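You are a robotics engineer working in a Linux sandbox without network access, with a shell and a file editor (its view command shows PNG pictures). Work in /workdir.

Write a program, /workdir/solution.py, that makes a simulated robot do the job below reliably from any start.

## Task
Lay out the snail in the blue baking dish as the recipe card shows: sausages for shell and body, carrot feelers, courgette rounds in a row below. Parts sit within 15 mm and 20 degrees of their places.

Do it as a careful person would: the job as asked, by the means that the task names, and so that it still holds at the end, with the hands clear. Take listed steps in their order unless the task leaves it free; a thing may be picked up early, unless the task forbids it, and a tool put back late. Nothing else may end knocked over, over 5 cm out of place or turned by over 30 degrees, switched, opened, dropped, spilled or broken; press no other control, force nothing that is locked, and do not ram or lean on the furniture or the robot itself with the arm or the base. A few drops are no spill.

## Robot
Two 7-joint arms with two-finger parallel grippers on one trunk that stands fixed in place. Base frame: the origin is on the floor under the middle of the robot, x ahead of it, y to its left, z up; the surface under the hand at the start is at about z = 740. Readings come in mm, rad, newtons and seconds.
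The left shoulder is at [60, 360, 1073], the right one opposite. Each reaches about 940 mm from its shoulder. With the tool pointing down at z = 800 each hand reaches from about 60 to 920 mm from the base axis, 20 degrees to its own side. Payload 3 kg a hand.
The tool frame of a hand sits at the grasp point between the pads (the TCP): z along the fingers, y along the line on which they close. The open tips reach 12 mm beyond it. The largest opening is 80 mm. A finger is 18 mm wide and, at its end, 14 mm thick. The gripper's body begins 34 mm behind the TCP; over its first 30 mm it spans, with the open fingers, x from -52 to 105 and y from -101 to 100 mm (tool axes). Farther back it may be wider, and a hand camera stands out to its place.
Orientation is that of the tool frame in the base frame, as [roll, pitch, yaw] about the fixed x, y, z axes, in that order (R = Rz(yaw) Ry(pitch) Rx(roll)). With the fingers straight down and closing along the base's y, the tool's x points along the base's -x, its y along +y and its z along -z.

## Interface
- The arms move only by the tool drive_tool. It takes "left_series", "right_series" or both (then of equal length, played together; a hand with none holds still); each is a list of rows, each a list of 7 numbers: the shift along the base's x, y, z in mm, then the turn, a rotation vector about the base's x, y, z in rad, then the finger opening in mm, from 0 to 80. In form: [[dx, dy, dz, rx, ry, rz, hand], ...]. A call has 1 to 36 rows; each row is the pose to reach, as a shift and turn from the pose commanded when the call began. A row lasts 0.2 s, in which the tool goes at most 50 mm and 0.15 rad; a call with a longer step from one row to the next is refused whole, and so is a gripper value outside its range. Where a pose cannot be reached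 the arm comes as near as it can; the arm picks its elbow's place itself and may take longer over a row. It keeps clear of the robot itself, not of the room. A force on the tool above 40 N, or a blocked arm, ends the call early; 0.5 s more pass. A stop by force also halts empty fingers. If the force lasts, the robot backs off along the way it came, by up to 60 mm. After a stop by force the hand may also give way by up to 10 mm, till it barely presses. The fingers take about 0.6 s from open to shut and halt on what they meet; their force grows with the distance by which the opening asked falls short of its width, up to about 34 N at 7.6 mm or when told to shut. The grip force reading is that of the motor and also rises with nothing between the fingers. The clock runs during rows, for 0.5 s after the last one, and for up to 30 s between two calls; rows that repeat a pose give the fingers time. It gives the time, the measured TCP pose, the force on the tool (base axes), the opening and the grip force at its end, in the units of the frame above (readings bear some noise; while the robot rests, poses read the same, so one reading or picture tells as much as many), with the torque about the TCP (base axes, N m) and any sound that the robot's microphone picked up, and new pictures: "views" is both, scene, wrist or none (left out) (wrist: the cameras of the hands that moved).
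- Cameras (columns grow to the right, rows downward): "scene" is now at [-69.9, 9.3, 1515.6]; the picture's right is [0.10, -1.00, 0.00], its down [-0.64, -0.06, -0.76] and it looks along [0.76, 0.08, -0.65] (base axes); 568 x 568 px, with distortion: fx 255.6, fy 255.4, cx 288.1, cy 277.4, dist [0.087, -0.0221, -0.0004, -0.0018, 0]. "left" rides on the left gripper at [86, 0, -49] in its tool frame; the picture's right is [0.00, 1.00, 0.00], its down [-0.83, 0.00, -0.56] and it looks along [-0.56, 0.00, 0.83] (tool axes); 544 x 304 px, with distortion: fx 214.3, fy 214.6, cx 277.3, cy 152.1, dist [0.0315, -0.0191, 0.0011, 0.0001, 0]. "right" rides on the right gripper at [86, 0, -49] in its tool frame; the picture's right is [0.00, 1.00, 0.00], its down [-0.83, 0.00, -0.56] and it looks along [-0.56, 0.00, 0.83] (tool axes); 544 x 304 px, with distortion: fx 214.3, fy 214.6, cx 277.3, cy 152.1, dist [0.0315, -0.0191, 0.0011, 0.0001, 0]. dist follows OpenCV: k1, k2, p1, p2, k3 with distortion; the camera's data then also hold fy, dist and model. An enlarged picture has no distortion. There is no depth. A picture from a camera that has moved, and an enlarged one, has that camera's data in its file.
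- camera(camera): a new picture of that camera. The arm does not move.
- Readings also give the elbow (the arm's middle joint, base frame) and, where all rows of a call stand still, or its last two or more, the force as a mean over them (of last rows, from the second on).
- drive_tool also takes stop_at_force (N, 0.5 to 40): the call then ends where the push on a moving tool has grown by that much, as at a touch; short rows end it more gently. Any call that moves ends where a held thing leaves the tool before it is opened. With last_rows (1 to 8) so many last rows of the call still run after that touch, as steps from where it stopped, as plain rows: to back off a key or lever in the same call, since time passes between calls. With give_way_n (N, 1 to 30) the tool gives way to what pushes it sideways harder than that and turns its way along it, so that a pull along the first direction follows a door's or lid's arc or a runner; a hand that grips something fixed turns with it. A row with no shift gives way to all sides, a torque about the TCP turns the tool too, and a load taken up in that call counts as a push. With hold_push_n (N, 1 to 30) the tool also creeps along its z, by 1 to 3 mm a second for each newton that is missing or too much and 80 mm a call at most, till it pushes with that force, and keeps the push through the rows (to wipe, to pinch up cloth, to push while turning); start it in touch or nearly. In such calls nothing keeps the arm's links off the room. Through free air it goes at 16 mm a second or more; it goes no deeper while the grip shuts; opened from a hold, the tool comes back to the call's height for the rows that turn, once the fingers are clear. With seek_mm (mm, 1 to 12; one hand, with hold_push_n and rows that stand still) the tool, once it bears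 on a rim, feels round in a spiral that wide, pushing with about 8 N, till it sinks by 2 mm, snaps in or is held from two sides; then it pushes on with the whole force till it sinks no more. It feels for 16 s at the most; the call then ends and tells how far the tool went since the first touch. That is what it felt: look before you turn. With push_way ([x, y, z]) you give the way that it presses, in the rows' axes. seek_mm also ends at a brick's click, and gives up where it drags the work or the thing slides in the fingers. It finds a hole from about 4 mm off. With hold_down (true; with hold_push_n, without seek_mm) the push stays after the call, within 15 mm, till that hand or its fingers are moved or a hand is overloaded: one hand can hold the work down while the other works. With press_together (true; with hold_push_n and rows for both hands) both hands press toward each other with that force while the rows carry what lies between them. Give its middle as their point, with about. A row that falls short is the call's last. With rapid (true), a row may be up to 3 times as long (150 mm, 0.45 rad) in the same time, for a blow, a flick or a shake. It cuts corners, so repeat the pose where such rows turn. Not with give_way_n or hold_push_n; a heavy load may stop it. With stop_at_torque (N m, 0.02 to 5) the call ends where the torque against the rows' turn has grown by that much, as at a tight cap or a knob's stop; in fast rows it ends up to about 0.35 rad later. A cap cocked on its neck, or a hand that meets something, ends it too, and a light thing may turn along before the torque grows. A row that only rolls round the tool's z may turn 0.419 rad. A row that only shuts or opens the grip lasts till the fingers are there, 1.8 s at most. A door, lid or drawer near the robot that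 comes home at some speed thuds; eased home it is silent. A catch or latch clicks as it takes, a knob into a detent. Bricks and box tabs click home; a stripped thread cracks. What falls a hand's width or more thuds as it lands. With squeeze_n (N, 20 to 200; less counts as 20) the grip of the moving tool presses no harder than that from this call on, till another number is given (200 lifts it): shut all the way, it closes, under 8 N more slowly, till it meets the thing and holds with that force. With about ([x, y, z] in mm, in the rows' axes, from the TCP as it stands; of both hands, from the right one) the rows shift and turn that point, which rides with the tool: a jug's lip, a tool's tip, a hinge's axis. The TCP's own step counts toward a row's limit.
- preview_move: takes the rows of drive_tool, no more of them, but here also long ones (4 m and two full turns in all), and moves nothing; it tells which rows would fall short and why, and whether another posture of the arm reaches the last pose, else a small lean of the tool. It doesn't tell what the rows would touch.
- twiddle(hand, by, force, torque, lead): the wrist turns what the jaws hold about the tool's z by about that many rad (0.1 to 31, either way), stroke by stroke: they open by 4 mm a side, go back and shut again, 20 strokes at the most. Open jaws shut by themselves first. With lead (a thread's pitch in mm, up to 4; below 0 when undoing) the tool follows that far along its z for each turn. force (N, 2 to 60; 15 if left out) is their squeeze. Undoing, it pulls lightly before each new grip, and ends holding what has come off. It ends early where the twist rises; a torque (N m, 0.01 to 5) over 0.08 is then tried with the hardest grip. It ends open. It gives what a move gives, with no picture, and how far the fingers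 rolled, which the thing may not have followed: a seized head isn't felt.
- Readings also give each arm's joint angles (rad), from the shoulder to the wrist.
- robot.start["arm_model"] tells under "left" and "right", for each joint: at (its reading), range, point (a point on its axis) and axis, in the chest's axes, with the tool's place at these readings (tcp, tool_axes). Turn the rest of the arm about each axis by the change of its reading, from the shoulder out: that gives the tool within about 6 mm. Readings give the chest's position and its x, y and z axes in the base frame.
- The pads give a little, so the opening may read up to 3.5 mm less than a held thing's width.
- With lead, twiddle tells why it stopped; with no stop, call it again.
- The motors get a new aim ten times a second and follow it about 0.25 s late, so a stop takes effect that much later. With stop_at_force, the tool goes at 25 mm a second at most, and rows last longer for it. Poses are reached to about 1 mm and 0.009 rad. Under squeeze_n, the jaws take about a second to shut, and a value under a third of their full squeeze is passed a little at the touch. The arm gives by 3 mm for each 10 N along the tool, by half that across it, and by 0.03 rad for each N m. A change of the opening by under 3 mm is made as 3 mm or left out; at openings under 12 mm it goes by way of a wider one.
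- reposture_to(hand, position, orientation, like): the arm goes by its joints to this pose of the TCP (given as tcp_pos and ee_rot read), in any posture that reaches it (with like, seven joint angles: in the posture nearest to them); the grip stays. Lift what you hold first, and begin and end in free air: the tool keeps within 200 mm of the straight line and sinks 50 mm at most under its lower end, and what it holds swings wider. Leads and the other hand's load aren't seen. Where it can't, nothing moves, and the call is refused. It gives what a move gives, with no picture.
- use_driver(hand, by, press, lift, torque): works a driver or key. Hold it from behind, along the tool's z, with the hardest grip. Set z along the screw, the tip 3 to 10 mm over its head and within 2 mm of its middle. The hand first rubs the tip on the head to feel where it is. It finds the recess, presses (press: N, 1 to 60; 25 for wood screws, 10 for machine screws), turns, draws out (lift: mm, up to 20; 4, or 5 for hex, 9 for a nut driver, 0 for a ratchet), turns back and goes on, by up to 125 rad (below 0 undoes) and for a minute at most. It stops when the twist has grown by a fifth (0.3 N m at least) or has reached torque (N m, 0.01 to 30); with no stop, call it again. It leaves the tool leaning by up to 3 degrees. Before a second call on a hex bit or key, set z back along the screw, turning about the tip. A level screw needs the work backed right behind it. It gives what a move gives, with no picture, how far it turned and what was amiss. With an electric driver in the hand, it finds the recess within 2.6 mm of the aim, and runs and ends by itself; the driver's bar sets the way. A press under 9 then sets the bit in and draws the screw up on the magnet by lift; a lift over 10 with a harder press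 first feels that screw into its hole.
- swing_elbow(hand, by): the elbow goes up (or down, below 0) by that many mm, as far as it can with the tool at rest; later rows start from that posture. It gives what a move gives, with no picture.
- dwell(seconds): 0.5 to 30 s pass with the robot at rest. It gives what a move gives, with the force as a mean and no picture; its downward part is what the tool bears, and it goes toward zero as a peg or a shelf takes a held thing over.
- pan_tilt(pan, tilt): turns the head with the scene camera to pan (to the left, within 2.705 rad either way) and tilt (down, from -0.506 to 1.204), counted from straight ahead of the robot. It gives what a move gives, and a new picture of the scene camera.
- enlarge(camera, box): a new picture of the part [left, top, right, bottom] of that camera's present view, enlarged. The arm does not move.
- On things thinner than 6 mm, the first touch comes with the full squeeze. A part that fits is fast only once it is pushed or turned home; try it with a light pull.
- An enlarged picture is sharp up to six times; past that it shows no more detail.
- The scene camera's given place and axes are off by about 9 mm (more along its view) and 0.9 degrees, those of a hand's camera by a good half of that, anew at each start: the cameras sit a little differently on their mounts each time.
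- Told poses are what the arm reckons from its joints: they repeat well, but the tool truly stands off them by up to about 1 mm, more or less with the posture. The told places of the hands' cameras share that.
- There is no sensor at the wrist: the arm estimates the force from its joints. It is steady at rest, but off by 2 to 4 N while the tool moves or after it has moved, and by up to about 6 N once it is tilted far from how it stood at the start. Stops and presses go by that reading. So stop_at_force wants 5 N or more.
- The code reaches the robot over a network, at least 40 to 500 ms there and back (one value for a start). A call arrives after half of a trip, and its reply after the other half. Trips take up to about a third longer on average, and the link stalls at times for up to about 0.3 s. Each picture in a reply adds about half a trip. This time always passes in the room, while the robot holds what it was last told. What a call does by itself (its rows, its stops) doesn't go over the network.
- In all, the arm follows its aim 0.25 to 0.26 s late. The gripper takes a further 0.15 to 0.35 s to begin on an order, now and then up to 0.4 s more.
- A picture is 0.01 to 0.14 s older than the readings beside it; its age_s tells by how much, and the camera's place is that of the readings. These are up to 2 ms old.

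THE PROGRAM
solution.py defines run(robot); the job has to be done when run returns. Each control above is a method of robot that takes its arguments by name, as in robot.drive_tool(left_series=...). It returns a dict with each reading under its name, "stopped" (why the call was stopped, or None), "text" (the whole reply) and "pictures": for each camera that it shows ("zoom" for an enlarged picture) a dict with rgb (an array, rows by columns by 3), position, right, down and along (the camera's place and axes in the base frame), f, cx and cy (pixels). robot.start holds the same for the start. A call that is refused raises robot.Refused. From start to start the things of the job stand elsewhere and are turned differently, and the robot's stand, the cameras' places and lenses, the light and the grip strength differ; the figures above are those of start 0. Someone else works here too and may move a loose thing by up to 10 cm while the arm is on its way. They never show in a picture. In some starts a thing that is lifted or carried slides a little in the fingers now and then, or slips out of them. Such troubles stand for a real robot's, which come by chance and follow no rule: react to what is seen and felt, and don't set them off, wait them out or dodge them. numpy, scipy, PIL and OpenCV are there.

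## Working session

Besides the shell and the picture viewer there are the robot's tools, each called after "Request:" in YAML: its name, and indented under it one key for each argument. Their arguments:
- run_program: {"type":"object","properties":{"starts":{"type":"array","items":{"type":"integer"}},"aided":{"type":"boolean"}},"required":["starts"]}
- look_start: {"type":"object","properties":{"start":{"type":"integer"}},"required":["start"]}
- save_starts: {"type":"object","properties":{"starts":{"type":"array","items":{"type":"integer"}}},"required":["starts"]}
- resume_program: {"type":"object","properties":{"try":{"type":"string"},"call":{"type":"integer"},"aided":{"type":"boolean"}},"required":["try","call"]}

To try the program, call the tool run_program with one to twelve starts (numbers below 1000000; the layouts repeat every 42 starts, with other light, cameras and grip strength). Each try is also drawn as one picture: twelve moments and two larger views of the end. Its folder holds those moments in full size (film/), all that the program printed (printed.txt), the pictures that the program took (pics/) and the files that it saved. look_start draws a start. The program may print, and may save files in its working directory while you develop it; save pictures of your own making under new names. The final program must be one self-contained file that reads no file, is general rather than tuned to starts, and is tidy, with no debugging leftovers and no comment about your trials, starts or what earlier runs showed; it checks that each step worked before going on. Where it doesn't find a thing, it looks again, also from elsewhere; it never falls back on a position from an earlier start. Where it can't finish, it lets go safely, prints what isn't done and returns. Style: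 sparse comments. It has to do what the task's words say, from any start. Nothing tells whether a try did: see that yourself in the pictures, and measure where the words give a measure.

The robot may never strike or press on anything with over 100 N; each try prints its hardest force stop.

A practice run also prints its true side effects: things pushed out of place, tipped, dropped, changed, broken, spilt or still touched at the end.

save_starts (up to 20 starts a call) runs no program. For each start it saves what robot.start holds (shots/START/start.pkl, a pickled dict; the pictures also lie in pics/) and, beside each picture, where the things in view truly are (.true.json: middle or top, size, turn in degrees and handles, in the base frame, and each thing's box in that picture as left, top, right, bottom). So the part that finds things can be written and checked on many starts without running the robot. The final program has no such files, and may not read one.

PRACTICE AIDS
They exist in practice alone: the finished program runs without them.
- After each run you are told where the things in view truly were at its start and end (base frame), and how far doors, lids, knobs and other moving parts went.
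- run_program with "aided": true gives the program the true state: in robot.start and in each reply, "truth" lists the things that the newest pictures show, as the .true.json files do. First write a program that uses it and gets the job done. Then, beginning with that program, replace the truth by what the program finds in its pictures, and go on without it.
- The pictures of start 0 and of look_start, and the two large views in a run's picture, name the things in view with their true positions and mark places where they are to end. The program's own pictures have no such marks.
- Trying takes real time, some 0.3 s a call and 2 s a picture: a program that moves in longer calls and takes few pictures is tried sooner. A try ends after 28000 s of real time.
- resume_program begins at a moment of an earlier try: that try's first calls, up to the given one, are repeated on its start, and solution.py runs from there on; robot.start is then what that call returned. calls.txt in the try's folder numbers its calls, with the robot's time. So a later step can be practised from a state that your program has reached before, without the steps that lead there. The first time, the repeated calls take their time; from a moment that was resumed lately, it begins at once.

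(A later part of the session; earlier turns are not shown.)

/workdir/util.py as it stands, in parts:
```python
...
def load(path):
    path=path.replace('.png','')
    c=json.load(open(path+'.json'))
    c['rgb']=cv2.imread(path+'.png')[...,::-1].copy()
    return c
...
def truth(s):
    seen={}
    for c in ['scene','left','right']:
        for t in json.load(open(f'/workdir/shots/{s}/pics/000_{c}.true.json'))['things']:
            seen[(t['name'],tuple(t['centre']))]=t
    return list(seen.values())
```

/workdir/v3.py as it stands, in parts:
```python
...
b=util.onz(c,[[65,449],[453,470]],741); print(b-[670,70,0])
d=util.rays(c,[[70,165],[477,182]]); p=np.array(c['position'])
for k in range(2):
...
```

```bash
mkdir -p /workdir/src; cd /workdir; cat > src/a_geom.py <<'E'
"""Lay out the sausage snail of the recipe card in the blue baking dish. Lengths are in mm."""
import copy

import cv2
import numpy as np
from scipy.ndimage import map_coordinates, uniform_filter1d
from scipy.spatial.transform import Rotation

TABLE_Z, BOARD_Z, FLOOR_Z, RIM_Z = 740.0, 752.0, 758.0, 792.0
UP = np.array([0.0, 0.0, 1.0])
DOWN = np.diag([-1.0, 1.0, -1.0])
TIP = 12.4

# The card's view from above, step by step: kind, middle (right of and above the dish's middle), turn in degrees.
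RECIPE = [
    [("round", x, -95.3, 0) for x in (150, 100, 50, 0, -50, -100, -150)],
    [("horseshoe", -64.0, 17.8, 90), ("tight", -24.0, 34.8, -90), ("long", -85.1, 63.1, 45),
     ("long", -85.2, -27.5, 135), ("short", -4.4, 69.8, -45), ("short", -4.4, -0.5, -135)],
    [("straight", 12.5, -52.6, 0), ("straight", 85.5, -12.0, 68), ("carrot", 86.0, 71.6, 108),
     ("carrot", 137.3, 61.5, 50)],
]


# ---------------------------------------------------------------- geometry

def norm(a):
    return np.linalg.norm(a, axis=-1)


def unit(a):
    return a / (norm(a)[..., None] + 1e-12)


def dot(a, b):
    return (a * b).sum(-1)


def rot(vector):
    return Rotation.from_rotvec(np.array(vector, float)).as_matrix()


def rotvec(matrix):
    return Rotation.from_matrix(matrix).as_rotvec()


def rot_z(angle):
    return rot(np.multiply.outer(angle, UP))


def wrap(angle):
    return (angle + np.pi) % (2 * np.pi) - np.pi


def swing(a, b):
    """The shortest turn from direction a to direction b, as a rotation vector."""
    axis = np.cross(a, b)
    return unit(axis) * np.arctan2(norm(axis), dot(a, b))[..., None]


def rect_distance(points, hx, hy, corner=0.0):
    x, y = abs(points[..., 0]) - hx + corner, abs(points[..., 1]) - hy + corner
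    return np.hypot(np.maximum(x, 0), np.maximum(y, 0)) + np.minimum(np.maximum(x, y), 0) - corner


def extrude(flat, height):
    return np.hypot(np.maximum(flat, 0), np.maximum(height, 0)) + np.minimum(np.maximum(flat, height), 0)


def rect_loop(hx, hy, corner, step):
    """Points round a rounded rectangle, and their outward normals."""
    points, normals = [], []
    for i, signs in enumerate([(1, 1, 0), (-1, 1, 0), (-1, -1, 0), (1, -1, 0)]):
        centre = np.array([hx - corner, hy - corner, 0]) * signs
        for a in (i + np.linspace(0, 1, 7 if corner else 2)) * np.pi / 2:
            normals.append(np.array([np.cos(a), np.sin(a), 0]))
            points.append(centre + corner * normals[-1])
        start, normal, length = points[-1], normals[-1], 2 * ((hy if i % 2 else hx) - corner)
        for s in np.linspace(0, length, int(length / step) + 2)[1:-1]:
            points.append(start + s * np.cross(UP, normal))
            normals.append(normal)
    return np.array(points), np.array(normals)


def facing(normals, outward):
    return normals * np.where(dot(normals, outward) < 0, -1, 1)[:, None]


class Tube:
    """A sausage: an arc along x that bulges toward +y, with round ends."""
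    colour, radius, half_height = "meat", 9.3, 9.0

    def __init__(self, bend, half_length):
        self.bend, self.half_length, self.half_angle = bend, half_length, half_length / bend
        self.hub = -bend * (1 + np.cos(self.half_angle)) / 2
        self.beads, self.tangents = self.spine(np.linspace(-half_length, half_length, 15))
        self.bead_radius = self.radius
        ball = unit(np.array([(x, y, z) for x in (-1, 0, 1) for y in (-1, 0, 1) for z in (-1, 0, 1) if x or y or z]))
        self.skin = (self.beads[:, None] + ball * [self.radius, self.radius, self.half_height]).reshape(-1, 3)
        self.skin = self.skin[self.distance(self.skin) > -0.6]

    def spine(self, s):
        a = np.asarray(s) / self.bend
        return (np.stack([self.bend * np.sin(a), self.hub + self.bend * np.cos(a), 0 * a], -1),
                np.stack([np.cos(a), -np.sin(a), 0 * a], -1))

    def distance(self, points):
        x, y = points[..., 0], points[..., 1] - self.hub
        a = np.clip(np.arctan2(x, y), -self.half_angle, self.half_angle)
        return np.sqrt((x - self.bend * np.sin(a)) ** 2 + (y - self.bend * np.cos(a)) ** 2
                       + points[..., 2] ** 2) - self.radius

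    def outline(self, eye):
        sight = unit(self.beads - eye)
        side = unit(np.cross(self.tangents, sight))
        centres, normals = [self.beads, self.beads], [side, -side]
        a = np.linspace(0, np.pi, 9)[1:-1, None]
        for i, way in ((0, -1), (-1, 1)):
            centres.append(np.tile(self.beads[i], (len(a), 1)))
            normals.append(np.cos(a) * side[i] + way * np.sin(a) * np.cross(sight[i], side[i]))
        normals = np.vstack(normals)
        points = np.vstack(centres) + self.radius * normals
        free = norm(np.cross(self.beads - eye, unit(points - eye)[:, None])).min(1) > self.radius - 0.4
        return points[free], normals[free]


class Slab:
    """An upright prism on a rounded rectangle."""

    def __init__(self, colour, hx, hy, corner, half_height, step=5.0):
        self.colour, self.size, self.half_height = colour, (hx, hy, corner), half_height
        self.loop, self.normals = rect_loop(hx, hy, corner, step)
        self.skin = np.vstack([self.loop + z * half_height * UP for z in (-1, 0, 1)])
        self.beads, self.bead_radius = (self.loop - 0.8 * half_height * self.normals)[::2], 1.25 * half_height

    def distance(self, points):
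        return extrude(rect_distance(points, *self.size), abs(points[..., 2]) - self.half_height)

    def outline(self, eye):
        front = dot(self.loop - eye, self.normals) < 0
        points, normals = [], []
        for way in (1, -1):
            edge = self.loop + way * self.half_height * UP
            shown = front != (way * eye[2] > self.half_height)
            across = unit(np.cross(np.cross(UP, self.normals), edge - eye))
            points.append(edge[shown])
            normals.append(facing(across, self.normals + way * UP)[shown])
        flip = front != np.roll(front, 1)
        for z in (-0.5, 0, 0.5):
            edge = (self.loop + np.roll(self.loop, 1, 0))[flip] / 2 + z * self.half_height * UP
            points.append(edge)
            normals.append(facing(unit(np.cross(UP, edge - eye)), edge))
        return np.vstack(points), np.vstack(normals)


class Dish:
    """Its origin is the middle of the rim."""
    colour, size, half_height = "blue", (135.0, 190.0, 25.0), RIM_Z - 2.5 - BOARD_Z

    def __init__(self):
        self.loop, self.normals = rect_loop(*self.size, 12.0)

    def distance(self, points):
        flat, z = rect_distance(points, *self.size), points[..., 2]
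        return np.minimum(extrude(abs(flat + 0.5) - 3.5, z - 2.5), extrude(flat, z + RIM_Z - 2.5 - FLOOR_Z))

    def outline(self, eye):
        sight = unit(self.loop - eye)
        normals = facing(unit(np.cross(np.cross(UP, self.normals), sight)), self.normals)
        shown = dot(sight, self.normals) > -0.12
        return (self.loop + 2.5 * normals)[shown], normals[shown]


SHAPES = {
    "long": Tube(71.0, 44.2), "short": Tube(54.3, 31.0), "horseshoe": Tube(37.0, 46.8), "tight": Tube(20.2, 19.4),
    "straight": Tube(1e4, 38.2), "carrot": Slab("orange", 25, 6.5, 0, 6.5), "round": Slab("green", 18, 18, 18, 7),
    "board": Slab("white", 170, 430, 0, 6, 20.0), "dish": Dish(),
}
PERIOD = {"round": np.pi / 12, "straight": np.pi, "carrot": np.pi}


class Body:
    def __init__(self, kind, p=(0, 0, 0), R=np.eye(3)):
        self.kind, self.shape = kind, SHAPES[kind]
        self.p, self.R = np.array(p, float), R
        self.flat, self.known, self.views = True, False, []

    def moved(self, p, R):
        other = copy.copy(self)
        other.p, other.R = np.array(p, float), R
        return other

    def local(self, points):
        return (points - self.p) @ self.R

    def world(self, points):
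        return points @ self.R.T + self.p

    def distance(self, points):
        return self.shape.distance(self.local(points))

    @property
    def yaw(self):
        return np.arctan2(self.R[1, 0], self.R[0, 0])

    @property
    def tilt(self):
        return np.arccos(min(abs(self.R[2, 2]), 1.0))

    def face_up(self):
        """Of the poses that look alike, take the one with z uppermost."""
        if self.kind == "straight":
            y = unit(np.cross(UP, self.R[:, 0]))
            self.R = np.column_stack([self.R[:, 0], y, np.cross(self.R[:, 0], y)])
        elif self.kind == "carrot":
            self.R = max((self.R @ rot([k * np.pi / 2, 0, 0]) for k in range(4)), key=lambda R: R[2, 2])
        elif self.R[2, 2] < 0:
            self.R = self.R @ DOWN

    def offset(self, other):
        """How far apart two poses of a part are, in mm and rad."""
        period = PERIOD.get(self.kind, 2 * np.pi)
        turn = abs((self.yaw - other.yaw + period / 2) % period - period / 2)
        return norm(self.p - other.p), 0.0 if self.kind == "round" else turn


class World:
    """The table with the board, the dish, the card that leans behind them, and the parts."""
    CARD_FOOT, CARD_MIDDLE, CARD_HALF, CARD_LEAN = 198.0, 17.0, 218.0, 0.34

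    def __init__(self, x, y, yaw):
        self.dish = Body("dish", (x, y, RIM_Z - 2.5), rot_z(yaw))
        self.board = Body("board", (x, y, BOARD_Z - 6), rot_z(yaw))
        self.parts = [Body(slot[0]) for step in RECIPE for slot in step]

    def goal(self, slot):
        kind, right, above, turn = slot
        p = self.dish.world(np.array([above, -right, 0.0]))
        p[2] = FLOOR_Z + SHAPES[kind].half_height
        return Body(kind, p, rot_z(self.dish.yaw + np.radians(turn - 90)))

    def level(self, points):
        on_board = rect_distance(self.board.local(points), *self.board.shape.size) < 0
        in_dish = rect_distance(self.dish.local(points), *Dish.size) < 0
        return np.where(in_dish, FLOOR_Z, np.where(on_board, BOARD_Z, TABLE_Z))

    def behind_card(self, local):
        return (local[..., 0] - self.CARD_FOOT - self.CARD_LEAN * (local[..., 2] + 6)) / np.hypot(1, self.CARD_LEAN)

    def fixed_distance(self, points):
        local = self.board.local(points)
        card = extrude(-self.behind_card(local), abs(local[..., 1] - self.CARD_MIDDLE) - self.CARD_HALF) - 3
        return np.minimum.reduce([points[..., 2] - TABLE_Z, self.board.shape.distance(local),
                                  self.dish.distance(points), card])

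    def others(self, skip=None):
        return [part for part in self.parts if part.known and part is not skip]

    def part_distance(self, points, skip=None):
        result = np.full(points.shape[:-1], 60.0)
        for part in self.others(skip):
            near = (abs(points - part.p) < (90, 90, 50)).all(-1)
            result[near] = np.minimum(result[near], part.distance(points[near]))
        return result

    def distance(self, points, skip=None):
        return np.minimum(self.fixed_distance(points), self.part_distance(points, skip))

    def hidden(self, eye, points):
        """Whether the board's edge, the dish's wall or the card stands between the eye and the points."""
        def sight_at(z):
            return points + (eye - points) * ((z - points[:, 2]) / (eye[2] - points[:, 2]))[:, None]
        board = (points[:, 2] < BOARD_Z - 0.5) & (self.board.distance(sight_at(BOARD_Z)) < 1)
        foot, rim = (rect_distance(self.dish.local(q), *Dish.size) for q in (points, sight_at(RIM_Z)))
        wall = (points[:, 2] < RIM_Z - 8) & ((foot * rim < 0) | (abs(rim) < 6))
        a, b = self.board.local(points), self.board.local(eye)
        depth_a, depth_b = self.behind_card(a), self.behind_card(b)
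        crossing = a[:, 1] + (b[1] - a[:, 1]) * depth_a / np.maximum(depth_a - depth_b, 1e-6)
        return board | wall | ((depth_a > 0) & (abs(crossing - self.CARD_MIDDLE) < self.CARD_HALF))


def finger_points(opening):
    """The outline of both fingers in the tool frame: a block at the tip, flaring out toward the hand."""
    one = [(x, y, z) for x in (-9, -3, 3, 9) for y, z in
           ((0, TIP), (7, TIP), (14, TIP), (14, 7), (14, 2), (14, -3), (17.5, -9), (21, -15), (24.5, -21), (29, -29))]
    one = np.array(one + [(x, 0, 5) for x in (-9, 9)], float)
    one = one + np.multiply.outer(np.asarray(opening) / 2, (0, 1, 0))[..., None, :]
    return np.concatenate([one, one * (1, -1, 1)], -2)


HAND_POINTS = np.vstack([rect_loop(30, 101, 0, 16)[0] - 34 * UP, rect_loop(52, 101, 0, 40)[0] - 62 * UP,
                         rect_loop(20, 23, 0, 16)[0] + (86, 0, -36), rect_loop(24, 23, 0, 30)[0] + (94, 0, -70),
                         rect_loop(11, 60, 0, 16)[0] + (-41, 0, -40)])
HAND_MARGIN = 6.0
E
cat > src/b_vision.py <<'E'


# ---------------------------------------------------------------- vision

class Camera:
    """A camera's white point, and its mounting error as a shift and turn in its own axes."""

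    def __init__(self):
        self.white, self.shift, self.turn = np.zeros(3), np.zeros(3), np.zeros(3)


class View:
    def __init__(self, picture, camera, tool=None):
        self.camera, self.rgb, self.scores = camera, picture["rgb"], {}
        u, _, vt = np.linalg.svd(np.array([picture["right"], picture["down"], picture["along"]], float))
        self.told_R, self.told_p = u @ vt, np.array(picture["position"], float)
        self.f = np.array([picture["f"], picture.get("fy", picture["f"])])
        self.centre = np.array([picture["cx"], picture["cy"]])
        self.lens = np.array(picture.get("dist", np.zeros(5)), float)
        self.tool, self.mask = tool, None

    @property
    def p(self):
        return self.told_p + self.camera.shift @ self.told_R

    @property
    def R(self):
        return self.told_R @ rot(self.camera.turn @ self.told_R).T

    def project(self, points):
        q = (points - self.p) @ self.R.T
        x, y = (q[..., k] / np.maximum(q[..., 2], 1e-3) for k in (0, 1))
        r2 = np.minimum(x * x + y * y, 2.6)
        k1, k2, p1, p2, k3 = self.lens
        gain = 1 + r2 * (k1 + r2 * (k2 + r2 * k3))
        x, y = x * gain + 2 * p1 * x * y + p2 * (r2 + 2 * x * x), y * gain + p1 * (r2 + 2 * y * y) + 2 * p2 * x * y
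        return np.clip(np.stack([x, y], -1) * self.f + self.centre, -5000, 5000)

    def shows(self, points):
        """Whether the points fall in the picture, clear of the fingers."""
        if self.mask is None:
            self.mask = np.zeros(self.rgb.shape[:2], np.uint8)
            self.mask[3:-3, 3:-3] = 1
            if self.tool:
                p, R, opening = self.tool
                for finger in np.split(finger_points(opening), 2):
                    root = finger[finger[:, 2] < 0]
                    for piece in (finger[finger[:, 2] > -4] - 1.5 * UP, np.vstack([root, root * (1, 1, 0) - 34 * UP])):
                        hull = cv2.convexHull(np.int32(self.project(piece @ R.T + p)))
                        cv2.fillPoly(self.mask, [hull], 0)
                        cv2.polylines(self.mask, [hull], True, 0, 6)
        pixels = np.int32(np.clip(self.project(points) + 0.5, 0, np.array(self.mask.shape[::-1]) - 1))
        return self.mask[pixels[..., 1], pixels[..., 0]] > 0

    def log_colour(self):
        return np.log(cv2.GaussianBlur(self.rgb.astype(np.float32), (0, 0), 0.8) + 8)

    def score(self, colour, points):
        """How much the picture has that colour at the points, from 0 to 1."""
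        if colour not in self.scores:
            red, green, blue = np.moveaxis(self.log_colour() - self.camera.white, -1, 0)
            u, v = red - green, green - blue
            orange = np.minimum((u + v - 0.5) / 0.36, (v - 0.7 * u + 0.02) / 0.14)
            value = {"meat": np.minimum((u - 0.65 * v - 0.05) / 0.15, 1 - orange), "orange": orange,
                     "green": (np.minimum(v - 1.4 * u, v - 0.85 * u) - 0.03) / 0.1,
                     "blue": -(u + v + 0.05) / 0.24, "white": 1.25 - (u + v) / 0.28}[colour]
            self.scores[colour] = np.clip(value, 0, 1).astype(np.float32)
        pixels = self.project(points)
        return map_coordinates(self.scores[colour], [pixels[..., 1], pixels[..., 0]], order=1, mode="nearest")

    def merit(self, points):
        """Near, steep views count the most."""
        sight = self.p - points
        return self.shows(points) * (sight[..., 2] / norm(sight)) * (200 / norm(sight))


def balance_white(world, views):
    grid = np.array([(x, side * y, 6.0) for x in range(-150, 151, 15) for y in range(250, 411, 15) for side in (1, -1)])
    points = world.board.world(grid)
    for camera in {view.camera for view in views}:
        samples = []
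        for view in (view for view in views if view.camera is camera):
            pixels = np.int32(view.project(points[view.shows(points) & ~world.hidden(view.p, points)]))
            samples.append(view.log_colour()[pixels[:, 1], pixels[:, 0]])
            view.scores = {}
        samples = np.vstack(samples)
        camera.white = np.median(samples - samples[:, 1:2], 0)


def overlapped(world, view, points, colour, skip):
    """Whether another part covers the points in the view, or joins them in the same colour."""
    result = np.zeros(len(points), bool)
    eye = view.p
    sight, depth = unit(points - eye), norm(points - eye)
    for part in world.others(skip):
        if norm(np.cross(part.p - eye, sight)).min(initial=99) < 60:
            beads = part.world(part.shape.beads) - eye
            along = sight @ beads.T
            near = dot(beads, beads) - along ** 2 < (part.shape.bead_radius + 1.0) ** 2
            result |= (near & ((along < depth[:, None] + 5) | (part.shape.colour == colour))).any(1)
    return result


def find_edges(world, body, view, span, skip):
    """Visible outline points of a body, their normals, the way from them to the seen edge, and px per mm."""
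    eye = view.p
    points, normals = body.shape.outline(body.local(eye))
    points, normals = body.world(points), normals @ body.R.T
    shown = view.shows(points) & view.shows(points + normals) & ~world.hidden(eye, points + 0.6 * UP)
    points, normals = points[shown], normals[shown]
    shown = ~overlapped(world, view, points, body.shape.colour, skip)
    points, normals = points[shown], normals[shown]
    scale = norm(view.project(points + normals) - view.project(points))
    if not len(points):
        return points, normals, scale, scale
    pitch = np.maximum(0.5 / scale, 0.3)
    count = int(span / np.median(pitch)) + 8
    steps = np.arange(-count, count + 1)
    profile = view.score(body.shape.colour, points[:, None] + (pitch[:, None] * steps)[..., None] * normals[:, None])
    smooth = uniform_filter1d(profile, 5, axis=1)
    drop = smooth[:, :-9] - smooth[:, 9:]
    above, below = profile[:, 4:-5], profile[:, 5:-4]
    valid = (above >= 0.5) & (below < 0.5) & (drop > 0.4)
    way = pitch[:, None] * (steps[4:-5] + (above - 0.5) / np.maximum(above - below, 1e-6))
    best = np.where(valid, drop - 0.4 * abs(way) / span, -9).argmax(1), 
    pick = np.arange(len(points)), best[0]
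    return points, normals, np.where(valid[pick], way[pick], np.nan), scale


def adjust(world, bodies, views, spans, stiffness, cameras=(), skip=None):
    """Move the bodies, and the mounts of the given cameras, till the outlines lie on the seen edges.

    stiffness(body) weighs a body's shift and turn away from the pose that it had before."""
    anchors = [(body.p.copy(), body.R, stiffness(body)) for body in bodies]
    size = 7 * len(bodies) + 6 * len(cameras)
    for span in spans:
        rows, ways, prior, pull = [], [], np.zeros((size, size)), np.zeros(size)
        for i, body in enumerate(bodies):
            k = 7 * i
            p, R, weight = anchors[i]
            prior[k:k + 6, k:k + 6], prior[k + 6, k + 6] = weight, 8.0
            pull[k:k + 6] = weight @ np.r_[p - body.p, rotvec(R @ body.R.T)]
            for view in views:
                points, normals, way, scale = find_edges(world, body, view, span, skip or body)
                seen = ~np.isnan(way)
                points, normals, scale = points[seen], normals[seen], np.minimum(scale[seen], 2.0)
                row = np.zeros((len(points), size))
                row[:, k:k + 7] = np.c_[normals, np.cross(points - body.p, normals), 1 / scale]
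                if view.camera in cameras:
                    j = 7 * len(bodies) + 6 * cameras.index(view.camera)
                    row[:, j:j + 6] = -np.c_[normals @ view.told_R.T, np.cross(points - view.p, normals) @ view.told_R.T]
                rows.append(row * scale[:, None])
                ways.append(way[seen] * scale)
        for i, camera in enumerate(cameras):
            j = 7 * len(bodies) + 6 * i
            weight = np.array([5, 5, 12, 0.012, 0.012, 0.012]) ** -2.0
            prior[j:j + 6, j:j + 6], pull[j:j + 6] = np.diag(weight), -weight * np.r_[camera.shift, camera.turn]
        rows, ways, step = np.vstack(rows), np.concatenate(ways), np.zeros(size)
        for width in (0.6 * span, 0.3 * span, 0.25 * span):
            weighted = rows.T / (1 + ((ways - rows @ step) / width) ** 2)
            step = np.linalg.solve(weighted @ rows + prior, weighted @ ways + pull)
        for i, body in enumerate(bodies):
            body.p, body.R = body.p + step[7 * i:7 * i + 3], rot(step[7 * i + 3:7 * i + 6]) @ body.R
        for i, camera in enumerate(cameras):
            change = step[7 * len(bodies) + 6 * i:][:6]
            camera.shift, camera.turn = camera.shift + change[:3], camera.turn + change[3:]


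def leeway(*sigmas):
    return np.diag(np.array(sigmas, float) ** -2)


def sliding(body):
    return leeway(20, 20, 0.01, 1e-4, 1e-4, 0.5)


def floating(body):
    return leeway(20, 20, 8, 0.4, 0.4, 0.5)


def agreement(world, body, views, skip=None):
    """The share of the visible outline that lies on an edge, and how many of its points are visible."""
    hits = total = 0
    for view in views:
        _, _, way, scale = find_edges(world, body, view, 3.0, skip or body)
        miss = np.nan_to_num(way, nan=99.0) / np.maximum(1.6 / scale, 1.4)
        hits, total = hits + (1 / (1 + miss ** 4)).sum(), total + len(way)
    return hits / max(total, 1), total


def best_views(body, views, count=4):
    merit = [view.merit(body.world(body.shape.beads)).mean() for view in views]
    return [views[i] for i in np.argsort(merit)[::-1][:count] if merit[i] > 0.12]


def laid_flat(world, body):
    flat = body.moved(body.p, rot(swing(body.R[:, 2], UP)) @ body.R)
    flat.p[2], flat.flat = world.level(body.p) + body.shape.half_height, True
    return flat


def fit(world, guess, views, spans, skip):
    """The pose near the guess that the views show, taken as flat where that fits as well; and its agreement."""
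    free = guess.moved(guess.p, guess.R)
    free.views, free.flat = views, False
    adjust(world, [free], views, spans, floating, skip=skip)
    free.face_up()
    quality, total = agreement(world, free, views, skip)
    flat = laid_flat(world, free)
    if free.tilt < 0.2 and abs(flat.p[2] - free.p[2]) < 5:
        adjust(world, [flat], views, (3, 2), sliding, skip=skip)
        flat_quality = agreement(world, flat, views, skip)[0]
        if flat_quality > quality - 0.06 and world.fixed_distance(flat.world(flat.shape.skin)).min() > -2:
            return flat, max(quality, flat_quality) * (total >= 20)
    sunk = world.fixed_distance(free.world(free.shape.skin)).min() < -6
    return free, quality * (total >= 20 and not sunk)


def adopt(part, found):
    part.p, part.R, part.flat, part.views, part.known = found.p, found.R, found.flat, found.views, True


def template_guesses(world, kind, blob, grid):
    """Flat poses of that kind which cover the blob of the top-down map best."""
    shape, cell = SHAPES[kind], norm(grid[0, 1] - grid[0, 0])
    span = np.arange(-30, 31) * cell
    patch = np.stack([*np.meshgrid(span, span, indexing="ij"), np.zeros((61, 61))], -1)
    found = []
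    for yaw in [0.0] if kind == "round" else np.arange(0, PERIOD.get(kind, 2 * np.pi), np.pi / 12):
        distance = shape.distance(patch @ rot_z(yaw))
        inside, ring = distance < 0, (distance > 2) & (distance < 9)
        match = cv2.filter2D(blob, -1, np.float32(inside / inside.sum() - 0.7 * ring / ring.sum()),
                             borderType=cv2.BORDER_CONSTANT)
        at = np.unravel_index(match.argmax(), match.shape)
        found.append((match[at], laid_flat(world, Body(kind, grid[at], rot_z(world.board.yaw + yaw)))))
    found.sort(key=lambda pair: -pair[0])
    guesses = []
    for match, guess in found:
        if match > max(0.3, found[0][0] - 0.25) and all(guess.offset(other)[1] > 1 for other in guesses):
            guesses.append(guess)
    return guesses[:2]


def detect(world, views):
    """Look in the views for the parts whose places aren't known."""
    xs, ys = np.meshgrid(np.arange(-340, 300, 2.0), np.arange(-590, 590, 2.0), indexing="ij")
    grid = world.board.world(np.stack([xs, ys, 0 * xs + 14], -1))
    points = grid.reshape(-1, 3)
    weights = [(view.merit(points) * ~world.hidden(view.p, points)) ** 6 for view in views]
    for colour in sorted({part.shape.colour for part in world.parts if not part.known}):
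        chart = sum(w * view.score(colour, points) for w, view in zip(weights, views)) / (sum(weights) + 1e-5)
        chart = cv2.morphologyEx(np.float32(chart.reshape(xs.shape)), cv2.MORPH_CLOSE, np.ones((2, 2)))
        tried = {}
        while True:
            missing = {part.kind: part for part in world.parts if not part.known and part.shape.colour == colour}
            for part in world.others():
                near = norm(grid - part.p) < 70
                chart[near] *= part.distance(grid[near] * (1, 1, 0) + part.p[2] * UP) > 3
            solid = cv2.morphologyEx(np.uint8(chart > 0.45), cv2.MORPH_OPEN, np.ones((4, 4)))
            count, labels, stats, _ = cv2.connectedComponentsWithStats(solid)
            options = []
            for i in (i for i in range(1, count) if 50 < stats[i, 4] < 3000):
                left, top, width, height, _ = stats[i]
                box = np.s_[max(top - 12, 0):top + height + 12, max(left - 12, 0):left + width + 12]
                for kind in missing:
                    key = (kind, *stats[i])
                    if key not in tried:
                        tried[key] = fit_blob(world, kind, chart[box] * (labels[box] == i), grid[box], views)
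                    options.append((*tried[key], key))
            found, quality, key = max(options, key=lambda option: option[1], default=(None, 0, None))
            if quality < 0.62:
                break
            adopt(missing[found.kind], found)
            tried[key] = None, 0


def fit_blob(world, kind, blob, grid, views):
    best = None, 0.0
    for leans in ([(0, 0)], [(0.7, 0), (-0.7, 0)] + [(0, 0.7), (0, -0.7), (1.5, 0), (0, 1.5)] * (kind == "round")):
        for guess in template_guesses(world, kind, blob, grid):
            chosen = best_views(guess, views)
            for lean in leans if chosen else ():
                start = guess.moved(guess.p, guess.R @ rot([*lean, 0]))
                best = max(best, fit(world, start, chosen, (12, 9, 6, 4, 3, 2), start), key=lambda pair: pair[1])
        if not 0.4 < best[1] < 0.85:
            break
    return best


def track(world, part, view):
    """Confirm or correct a part's pose by a new view; a part that isn't there any more becomes unknown."""
    if view.merit(part.world(part.shape.beads)).mean() < 0.45 or agreement(world, part, [view])[1] < 18:
        return
    trial = part.moved(part.p, part.R)
    adjust(world, [trial], [view], (9, 6, 4, 3, 2), sliding, skip=part)
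    shift, turn = trial.offset(part)
    quality = agreement(world, trial, [view], part)[0]
    if quality > 0.55 and shift < 2.5 and turn < 0.07 and part.views:
        part.views = best_views(part, part.views + [view])
        adjust(world, [part], part.views, (3, 2), sliding if part.flat else floating)
    elif quality > 0.7 and part.flat and world.level(trial.p) == world.level(part.p):
        trial.views = [view]
        adopt(part, trial)
    else:
        part.known = False


def spot_dish(view):
    """The dish's rough place (x, y, yaw) in a view from the head, or None."""
    xs, ys = np.meshgrid(np.arange(300, 1100, 4.0), np.arange(-600, 600, 4.0), indexing="ij")
    grid = np.stack([xs, ys, 0 * xs + (FLOOR_Z + RIM_Z) / 2], -1)
    colour = view.log_colour()
    pixels = view.project(grid)
    blue = map_coordinates(colour[..., 2] - colour[..., 0], [pixels[..., 1], pixels[..., 0]], order=1)
    for threshold in (0.26, 0.2, 0.34, 0.14, 0.42, 0.08):
        mask = cv2.morphologyEx(np.uint8(blue > threshold), cv2.MORPH_CLOSE, np.ones((3, 3)))
        mask = cv2.morphologyEx(mask, cv2.MORPH_OPEN, np.ones((7, 7)))
        for contour in cv2.findContours(mask, cv2.RETR_EXTERNAL, cv2.CHAIN_APPROX_NONE)[0]:
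            (x, y), (a, b), angle = cv2.minAreaRect(np.float32(grid[contour[:, 0, 1], contour[:, 0, 0], :2]))
            if 245 < min(a, b) < 320 and 360 < max(a, b) < 425 and 16 * cv2.contourArea(contour) > 0.8 * a * b:
                return x, y, wrap(2 * np.radians(angle + (90 if a > b else 0))) / 2
    return None
E
sed -i 's/    best = np.where(valid, drop - 0.4 \* abs(way) \/ span, -9).argmax(1), $/XX/; s/    pick = np.arange(len(points)), best\[0\]/    pick = np.arange(len(points)), np.where(valid, drop - 0.4 * abs(way) \/ span, -9).argmax(1)/' src/b_vision.py; sed -i '/^XX$/d' src/b_vision.py
cat src/a_geom.py src/b_vision.py > lib.py
cat > t_perc.py <<'E'
import sys,pickle,time,util
from lib import *
np.set_printoptions(suppress=True,linewidth=200,precision=1)
def loadrun(path):
    cams={'left':Camera(),'right':Camera(),'scene':Camera()}; out=[]
    for tag,st in pickle.load(open(path,'rb')):
        for k,c in st['pictures'].items():
            tool=None if k=='scene' else (np.array(st[k+'_tcp_pos']),Rotation.from_euler('xyz',st[k+'_ee_rot']).as_matrix(),st[k+'_opening'])
            v=View(c,cams[k],tool); v.tag=tag; v.name=k; out.append(v)
    return cams,out
def perceive(path):
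    cams,vs=loadrun(path)
    w=World(*spot_dish([v for v in vs if v.name=='scene'][0]))
    hv=[v for v in vs if v.name!='scene' and v.tag!='park']; cal=[v for v in hv if v.tag=='cal']
    balance_white(w,hv)
    adjust(w,[w.dish],cal,(30,20,12),sliding)
    cl=[cams['left'],cams['right']]
    adjust(w,[w.dish],cal,(20,12,8,5,3,2,2),sliding,cl)
    w.board=w.board.moved(w.dish.p*(1,1,0)+(BOARD_Z-6)*UP,w.dish.R)
    for v in hv: v.mask=None
    balance_white(w,hv)
    adjust(w,[w.board],hv,(20,10,5,3),sliding)
    detect(w,hv)
    return w,cams,hv
def compare(w,T):
    E=[];msg=[]
    for t in T:
        kind={'courgette':'round'}.get(t['name'].split()[0],t['name'].split()[0])
        c=[p for p in w.parts if p.kind==kind and p.known]
        if not c: msg.append(f'MISSING {kind}'); continue
        p=min(c,key=lambda p:norm(p.p-t['centre'])); d=p.p-t['centre']
        per=PERIOD.get(kind,2*np.pi); dy=0 if kind=='round' else np.degrees((p.yaw-np.radians(t['yaw'])+np.pi/2)%np.pi-np.pi/2)
        tt=t['tilt']; tt=0 if tt in (90,180) or (kind=='straight' and tt>30) else tt
        dt=np.degrees(p.tilt)-tt; E.append([*d,dy,dt])
        if norm(d)>2.2 or abs(dy)>4 or abs(dt)>6: msg.append(f"{kind} {t['centre']} d{d} dyaw{dy:.0f} tilt {np.degrees(p.tilt):.0f}/{t['tilt']} q{agreement(w,p,p.views)[0]:.2f}")
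    return np.array(E),msg
if __name__=='__main__':
    for s in map(int,sys.argv[2:]):
        t0=time.time(); w,cams,hv=perceive(f'runs/{sys.argv[1]}_start{s}/log.pkl')
        E,msg=compare(w,util.truth(s%42))
        print(s,w.dish.p[:2],f'{np.degrees(w.dish.yaw):.2f}',w.board.p[:2]-w.dish.p[:2],'n',sum(p.known for p in w.parts),'mean',E.mean(0),'sd',E.std(0),'minq',round(min(agreement(w,p,p.views)[0] for p in w.others()),2),f'{time.time()-t0:.0f}s')
        for m in msg: print('    ',m)
E
python t_perc.py 007 0 1 6 7 13 17
```

```text
0 [670.5  70.1] 0.28 [ 0.2 -1.6] n 17 mean [1.  0.7 0.  0.4 0.9] sd [1.2 1.  0.3 1.  2.7] minq 0.57 11s
     tight [489.0, 475.0, 753.0] d[ 1.  -1.7 -0.1] dyaw4 tilt 63/52 q0.81
     carrot [837.0, -218.0, 758.0] d[2.3 1.9 0.5] dyaw-1 tilt 0/0 q0.57
     round [773.0, -173.0, 759.0] d[2.  1.3 0. ] dyaw0 tilt 0/0 q0.92
     round [828.0, -332.0, 759.0] d[3.1 1.  0. ] dyaw0 tilt 0/0 q0.86
1 [718.7 120.3] 0.10 [ 0.1 -1.1] n 16 mean [ 3.7 14.1  0.9 -0.2 -0.8] sd [63.5 66.8  2.1 10.1  6.9] minq 0.65 11s
     tight [532.0, 265.0, 752.0] d[208.9 267.8   8.5] dyaw25 tilt 48/45 q0.83
     long [736.0, 556.0, 759.0] d[-145.1  -52.3    2. ] dyaw-31 tilt 0/26 q0.95
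     carrot [901.0, -190.0, 755.0] d[0.1 1.2 0.1] dyaw1 tilt 30/21 q0.75
     round [516.0, -89.0, 747.0] d[-1.   0.6  2.3] dyaw0 tilt 4/0 q0.91
6 [670.4 -30.7] -0.19 [-0.1 -2. ] n 17 mean [ 1.  -0.3  0.1 -0.5  3.9] sd [ 1.   0.8  0.7  2.9 10.8] minq 0.69 11s
     carrot [800.0, -272.0, 758.0] d[ 3.7  1.3 -1.6] dyaw-11 tilt 42/0 q0.85
     carrot [833.0, -353.0, 758.0] d[ 2.4 -1.2 -0.5] dyaw5 tilt 17/0 q0.69
7 [720.  167.6] 0.30 [-0.2 -0.4] n 17 mean [ 44.6 -42.2   0.9  -4.5   8.5] sd [115.2 186.7   3.2  16.5  14. ] minq 0.68 13s
     tight [530.0, 510.0, 752.0] d[ 313.2 -760.3    7.5] dyaw-67 tilt 85/45 q0.89
     horseshoe [775.0, 444.0, 761.0] d[ 1.4 -0.4 -2.7] dyaw0 tilt 1/0 q0.86
     short [651.0, 516.0, 761.0] d[ 1.3 -1.2 -3.6] dyaw0 tilt 2/0 q0.87
     short [730.0, 561.0, 761.0] d[-0.1 -1.4 -3.1] dyaw-3 tilt 12/0 q0.77
     long [908.0, 494.0, 749.0] d[ 1.1  0.2 -4.5] dyaw-2 tilt 3/0 q0.80
     long [515.0, 404.0, 749.0] d[382.3  89.8   5.4] dyaw9 tilt 20/0 q0.68
     straight [577.0, -204.0, 761.0] d[ 0.3 -0.4  2.6] dyaw-0 tilt 0/0 q0.88
     straight [863.0, -251.0, 761.0] d[2.4 1.2 0. ] dyaw-0 tilt 0/0 q0.82
     carrot [850.0, -72.0, 758.0] d[ 3.   2.5 -0.5] dyaw-7 tilt 41/0 q0.71
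     carrot [897.0, -92.0, 756.0] d[ 3.3  0.1 -0.6] dyaw-1 tilt 34/23 q0.74
     round [791.0, -173.0, 759.0] d[ 0.9 -0.4  2.3] dyaw0 tilt 6/0 q0.98
     round [705.0, -141.0, 759.0] d[ 0.9 -0.9  2.4] dyaw0 tilt 9/0 q0.95
     round [781.0, -268.0, 755.0] d[ 0.1 -0.1  2.9] dyaw0 tilt 32/32 q0.94
     round [543.0, 108.0, 756.0] d[ 0.8 -2.3  2.7] dyaw0 tilt 22/35 q0.85
     round [514.0, -24.0, 747.0] d[ 0.9 -1.9  3.2] dyaw0 tilt 2/0 q0.80
13 [670.6 168.7] -0.07 [ 0.2 -2.1] n 15 mean [17.6 16.   1.   5.7 -0.2] sd [61.  60.5  3.1 20.8  0.4] minq 0.76 10s
     short [486.0, 330.0, 749.0] d[237.6 234.2  12. ] dyaw81 tilt 0/0 q0.99
     long [482.0, 528.0, 749.0] d[ 0.9 -2.7 -0. ] dyaw-1 tilt 0/0 q0.85
     MISSING carrot
     MISSING carrot
17 [720.3  19.7] -0.14 [ 0.2 -1.4] n 17 mean [ 0.5 -0.6  0.3  0.1  0.2] sd [0.8 0.8 0.6 0.9 1.9] minq 0.65 10s
     short [746.0, 466.0, 752.0] d[-0.3 -3.1  1.4] dyaw1 tilt 49/44 q0.81
```

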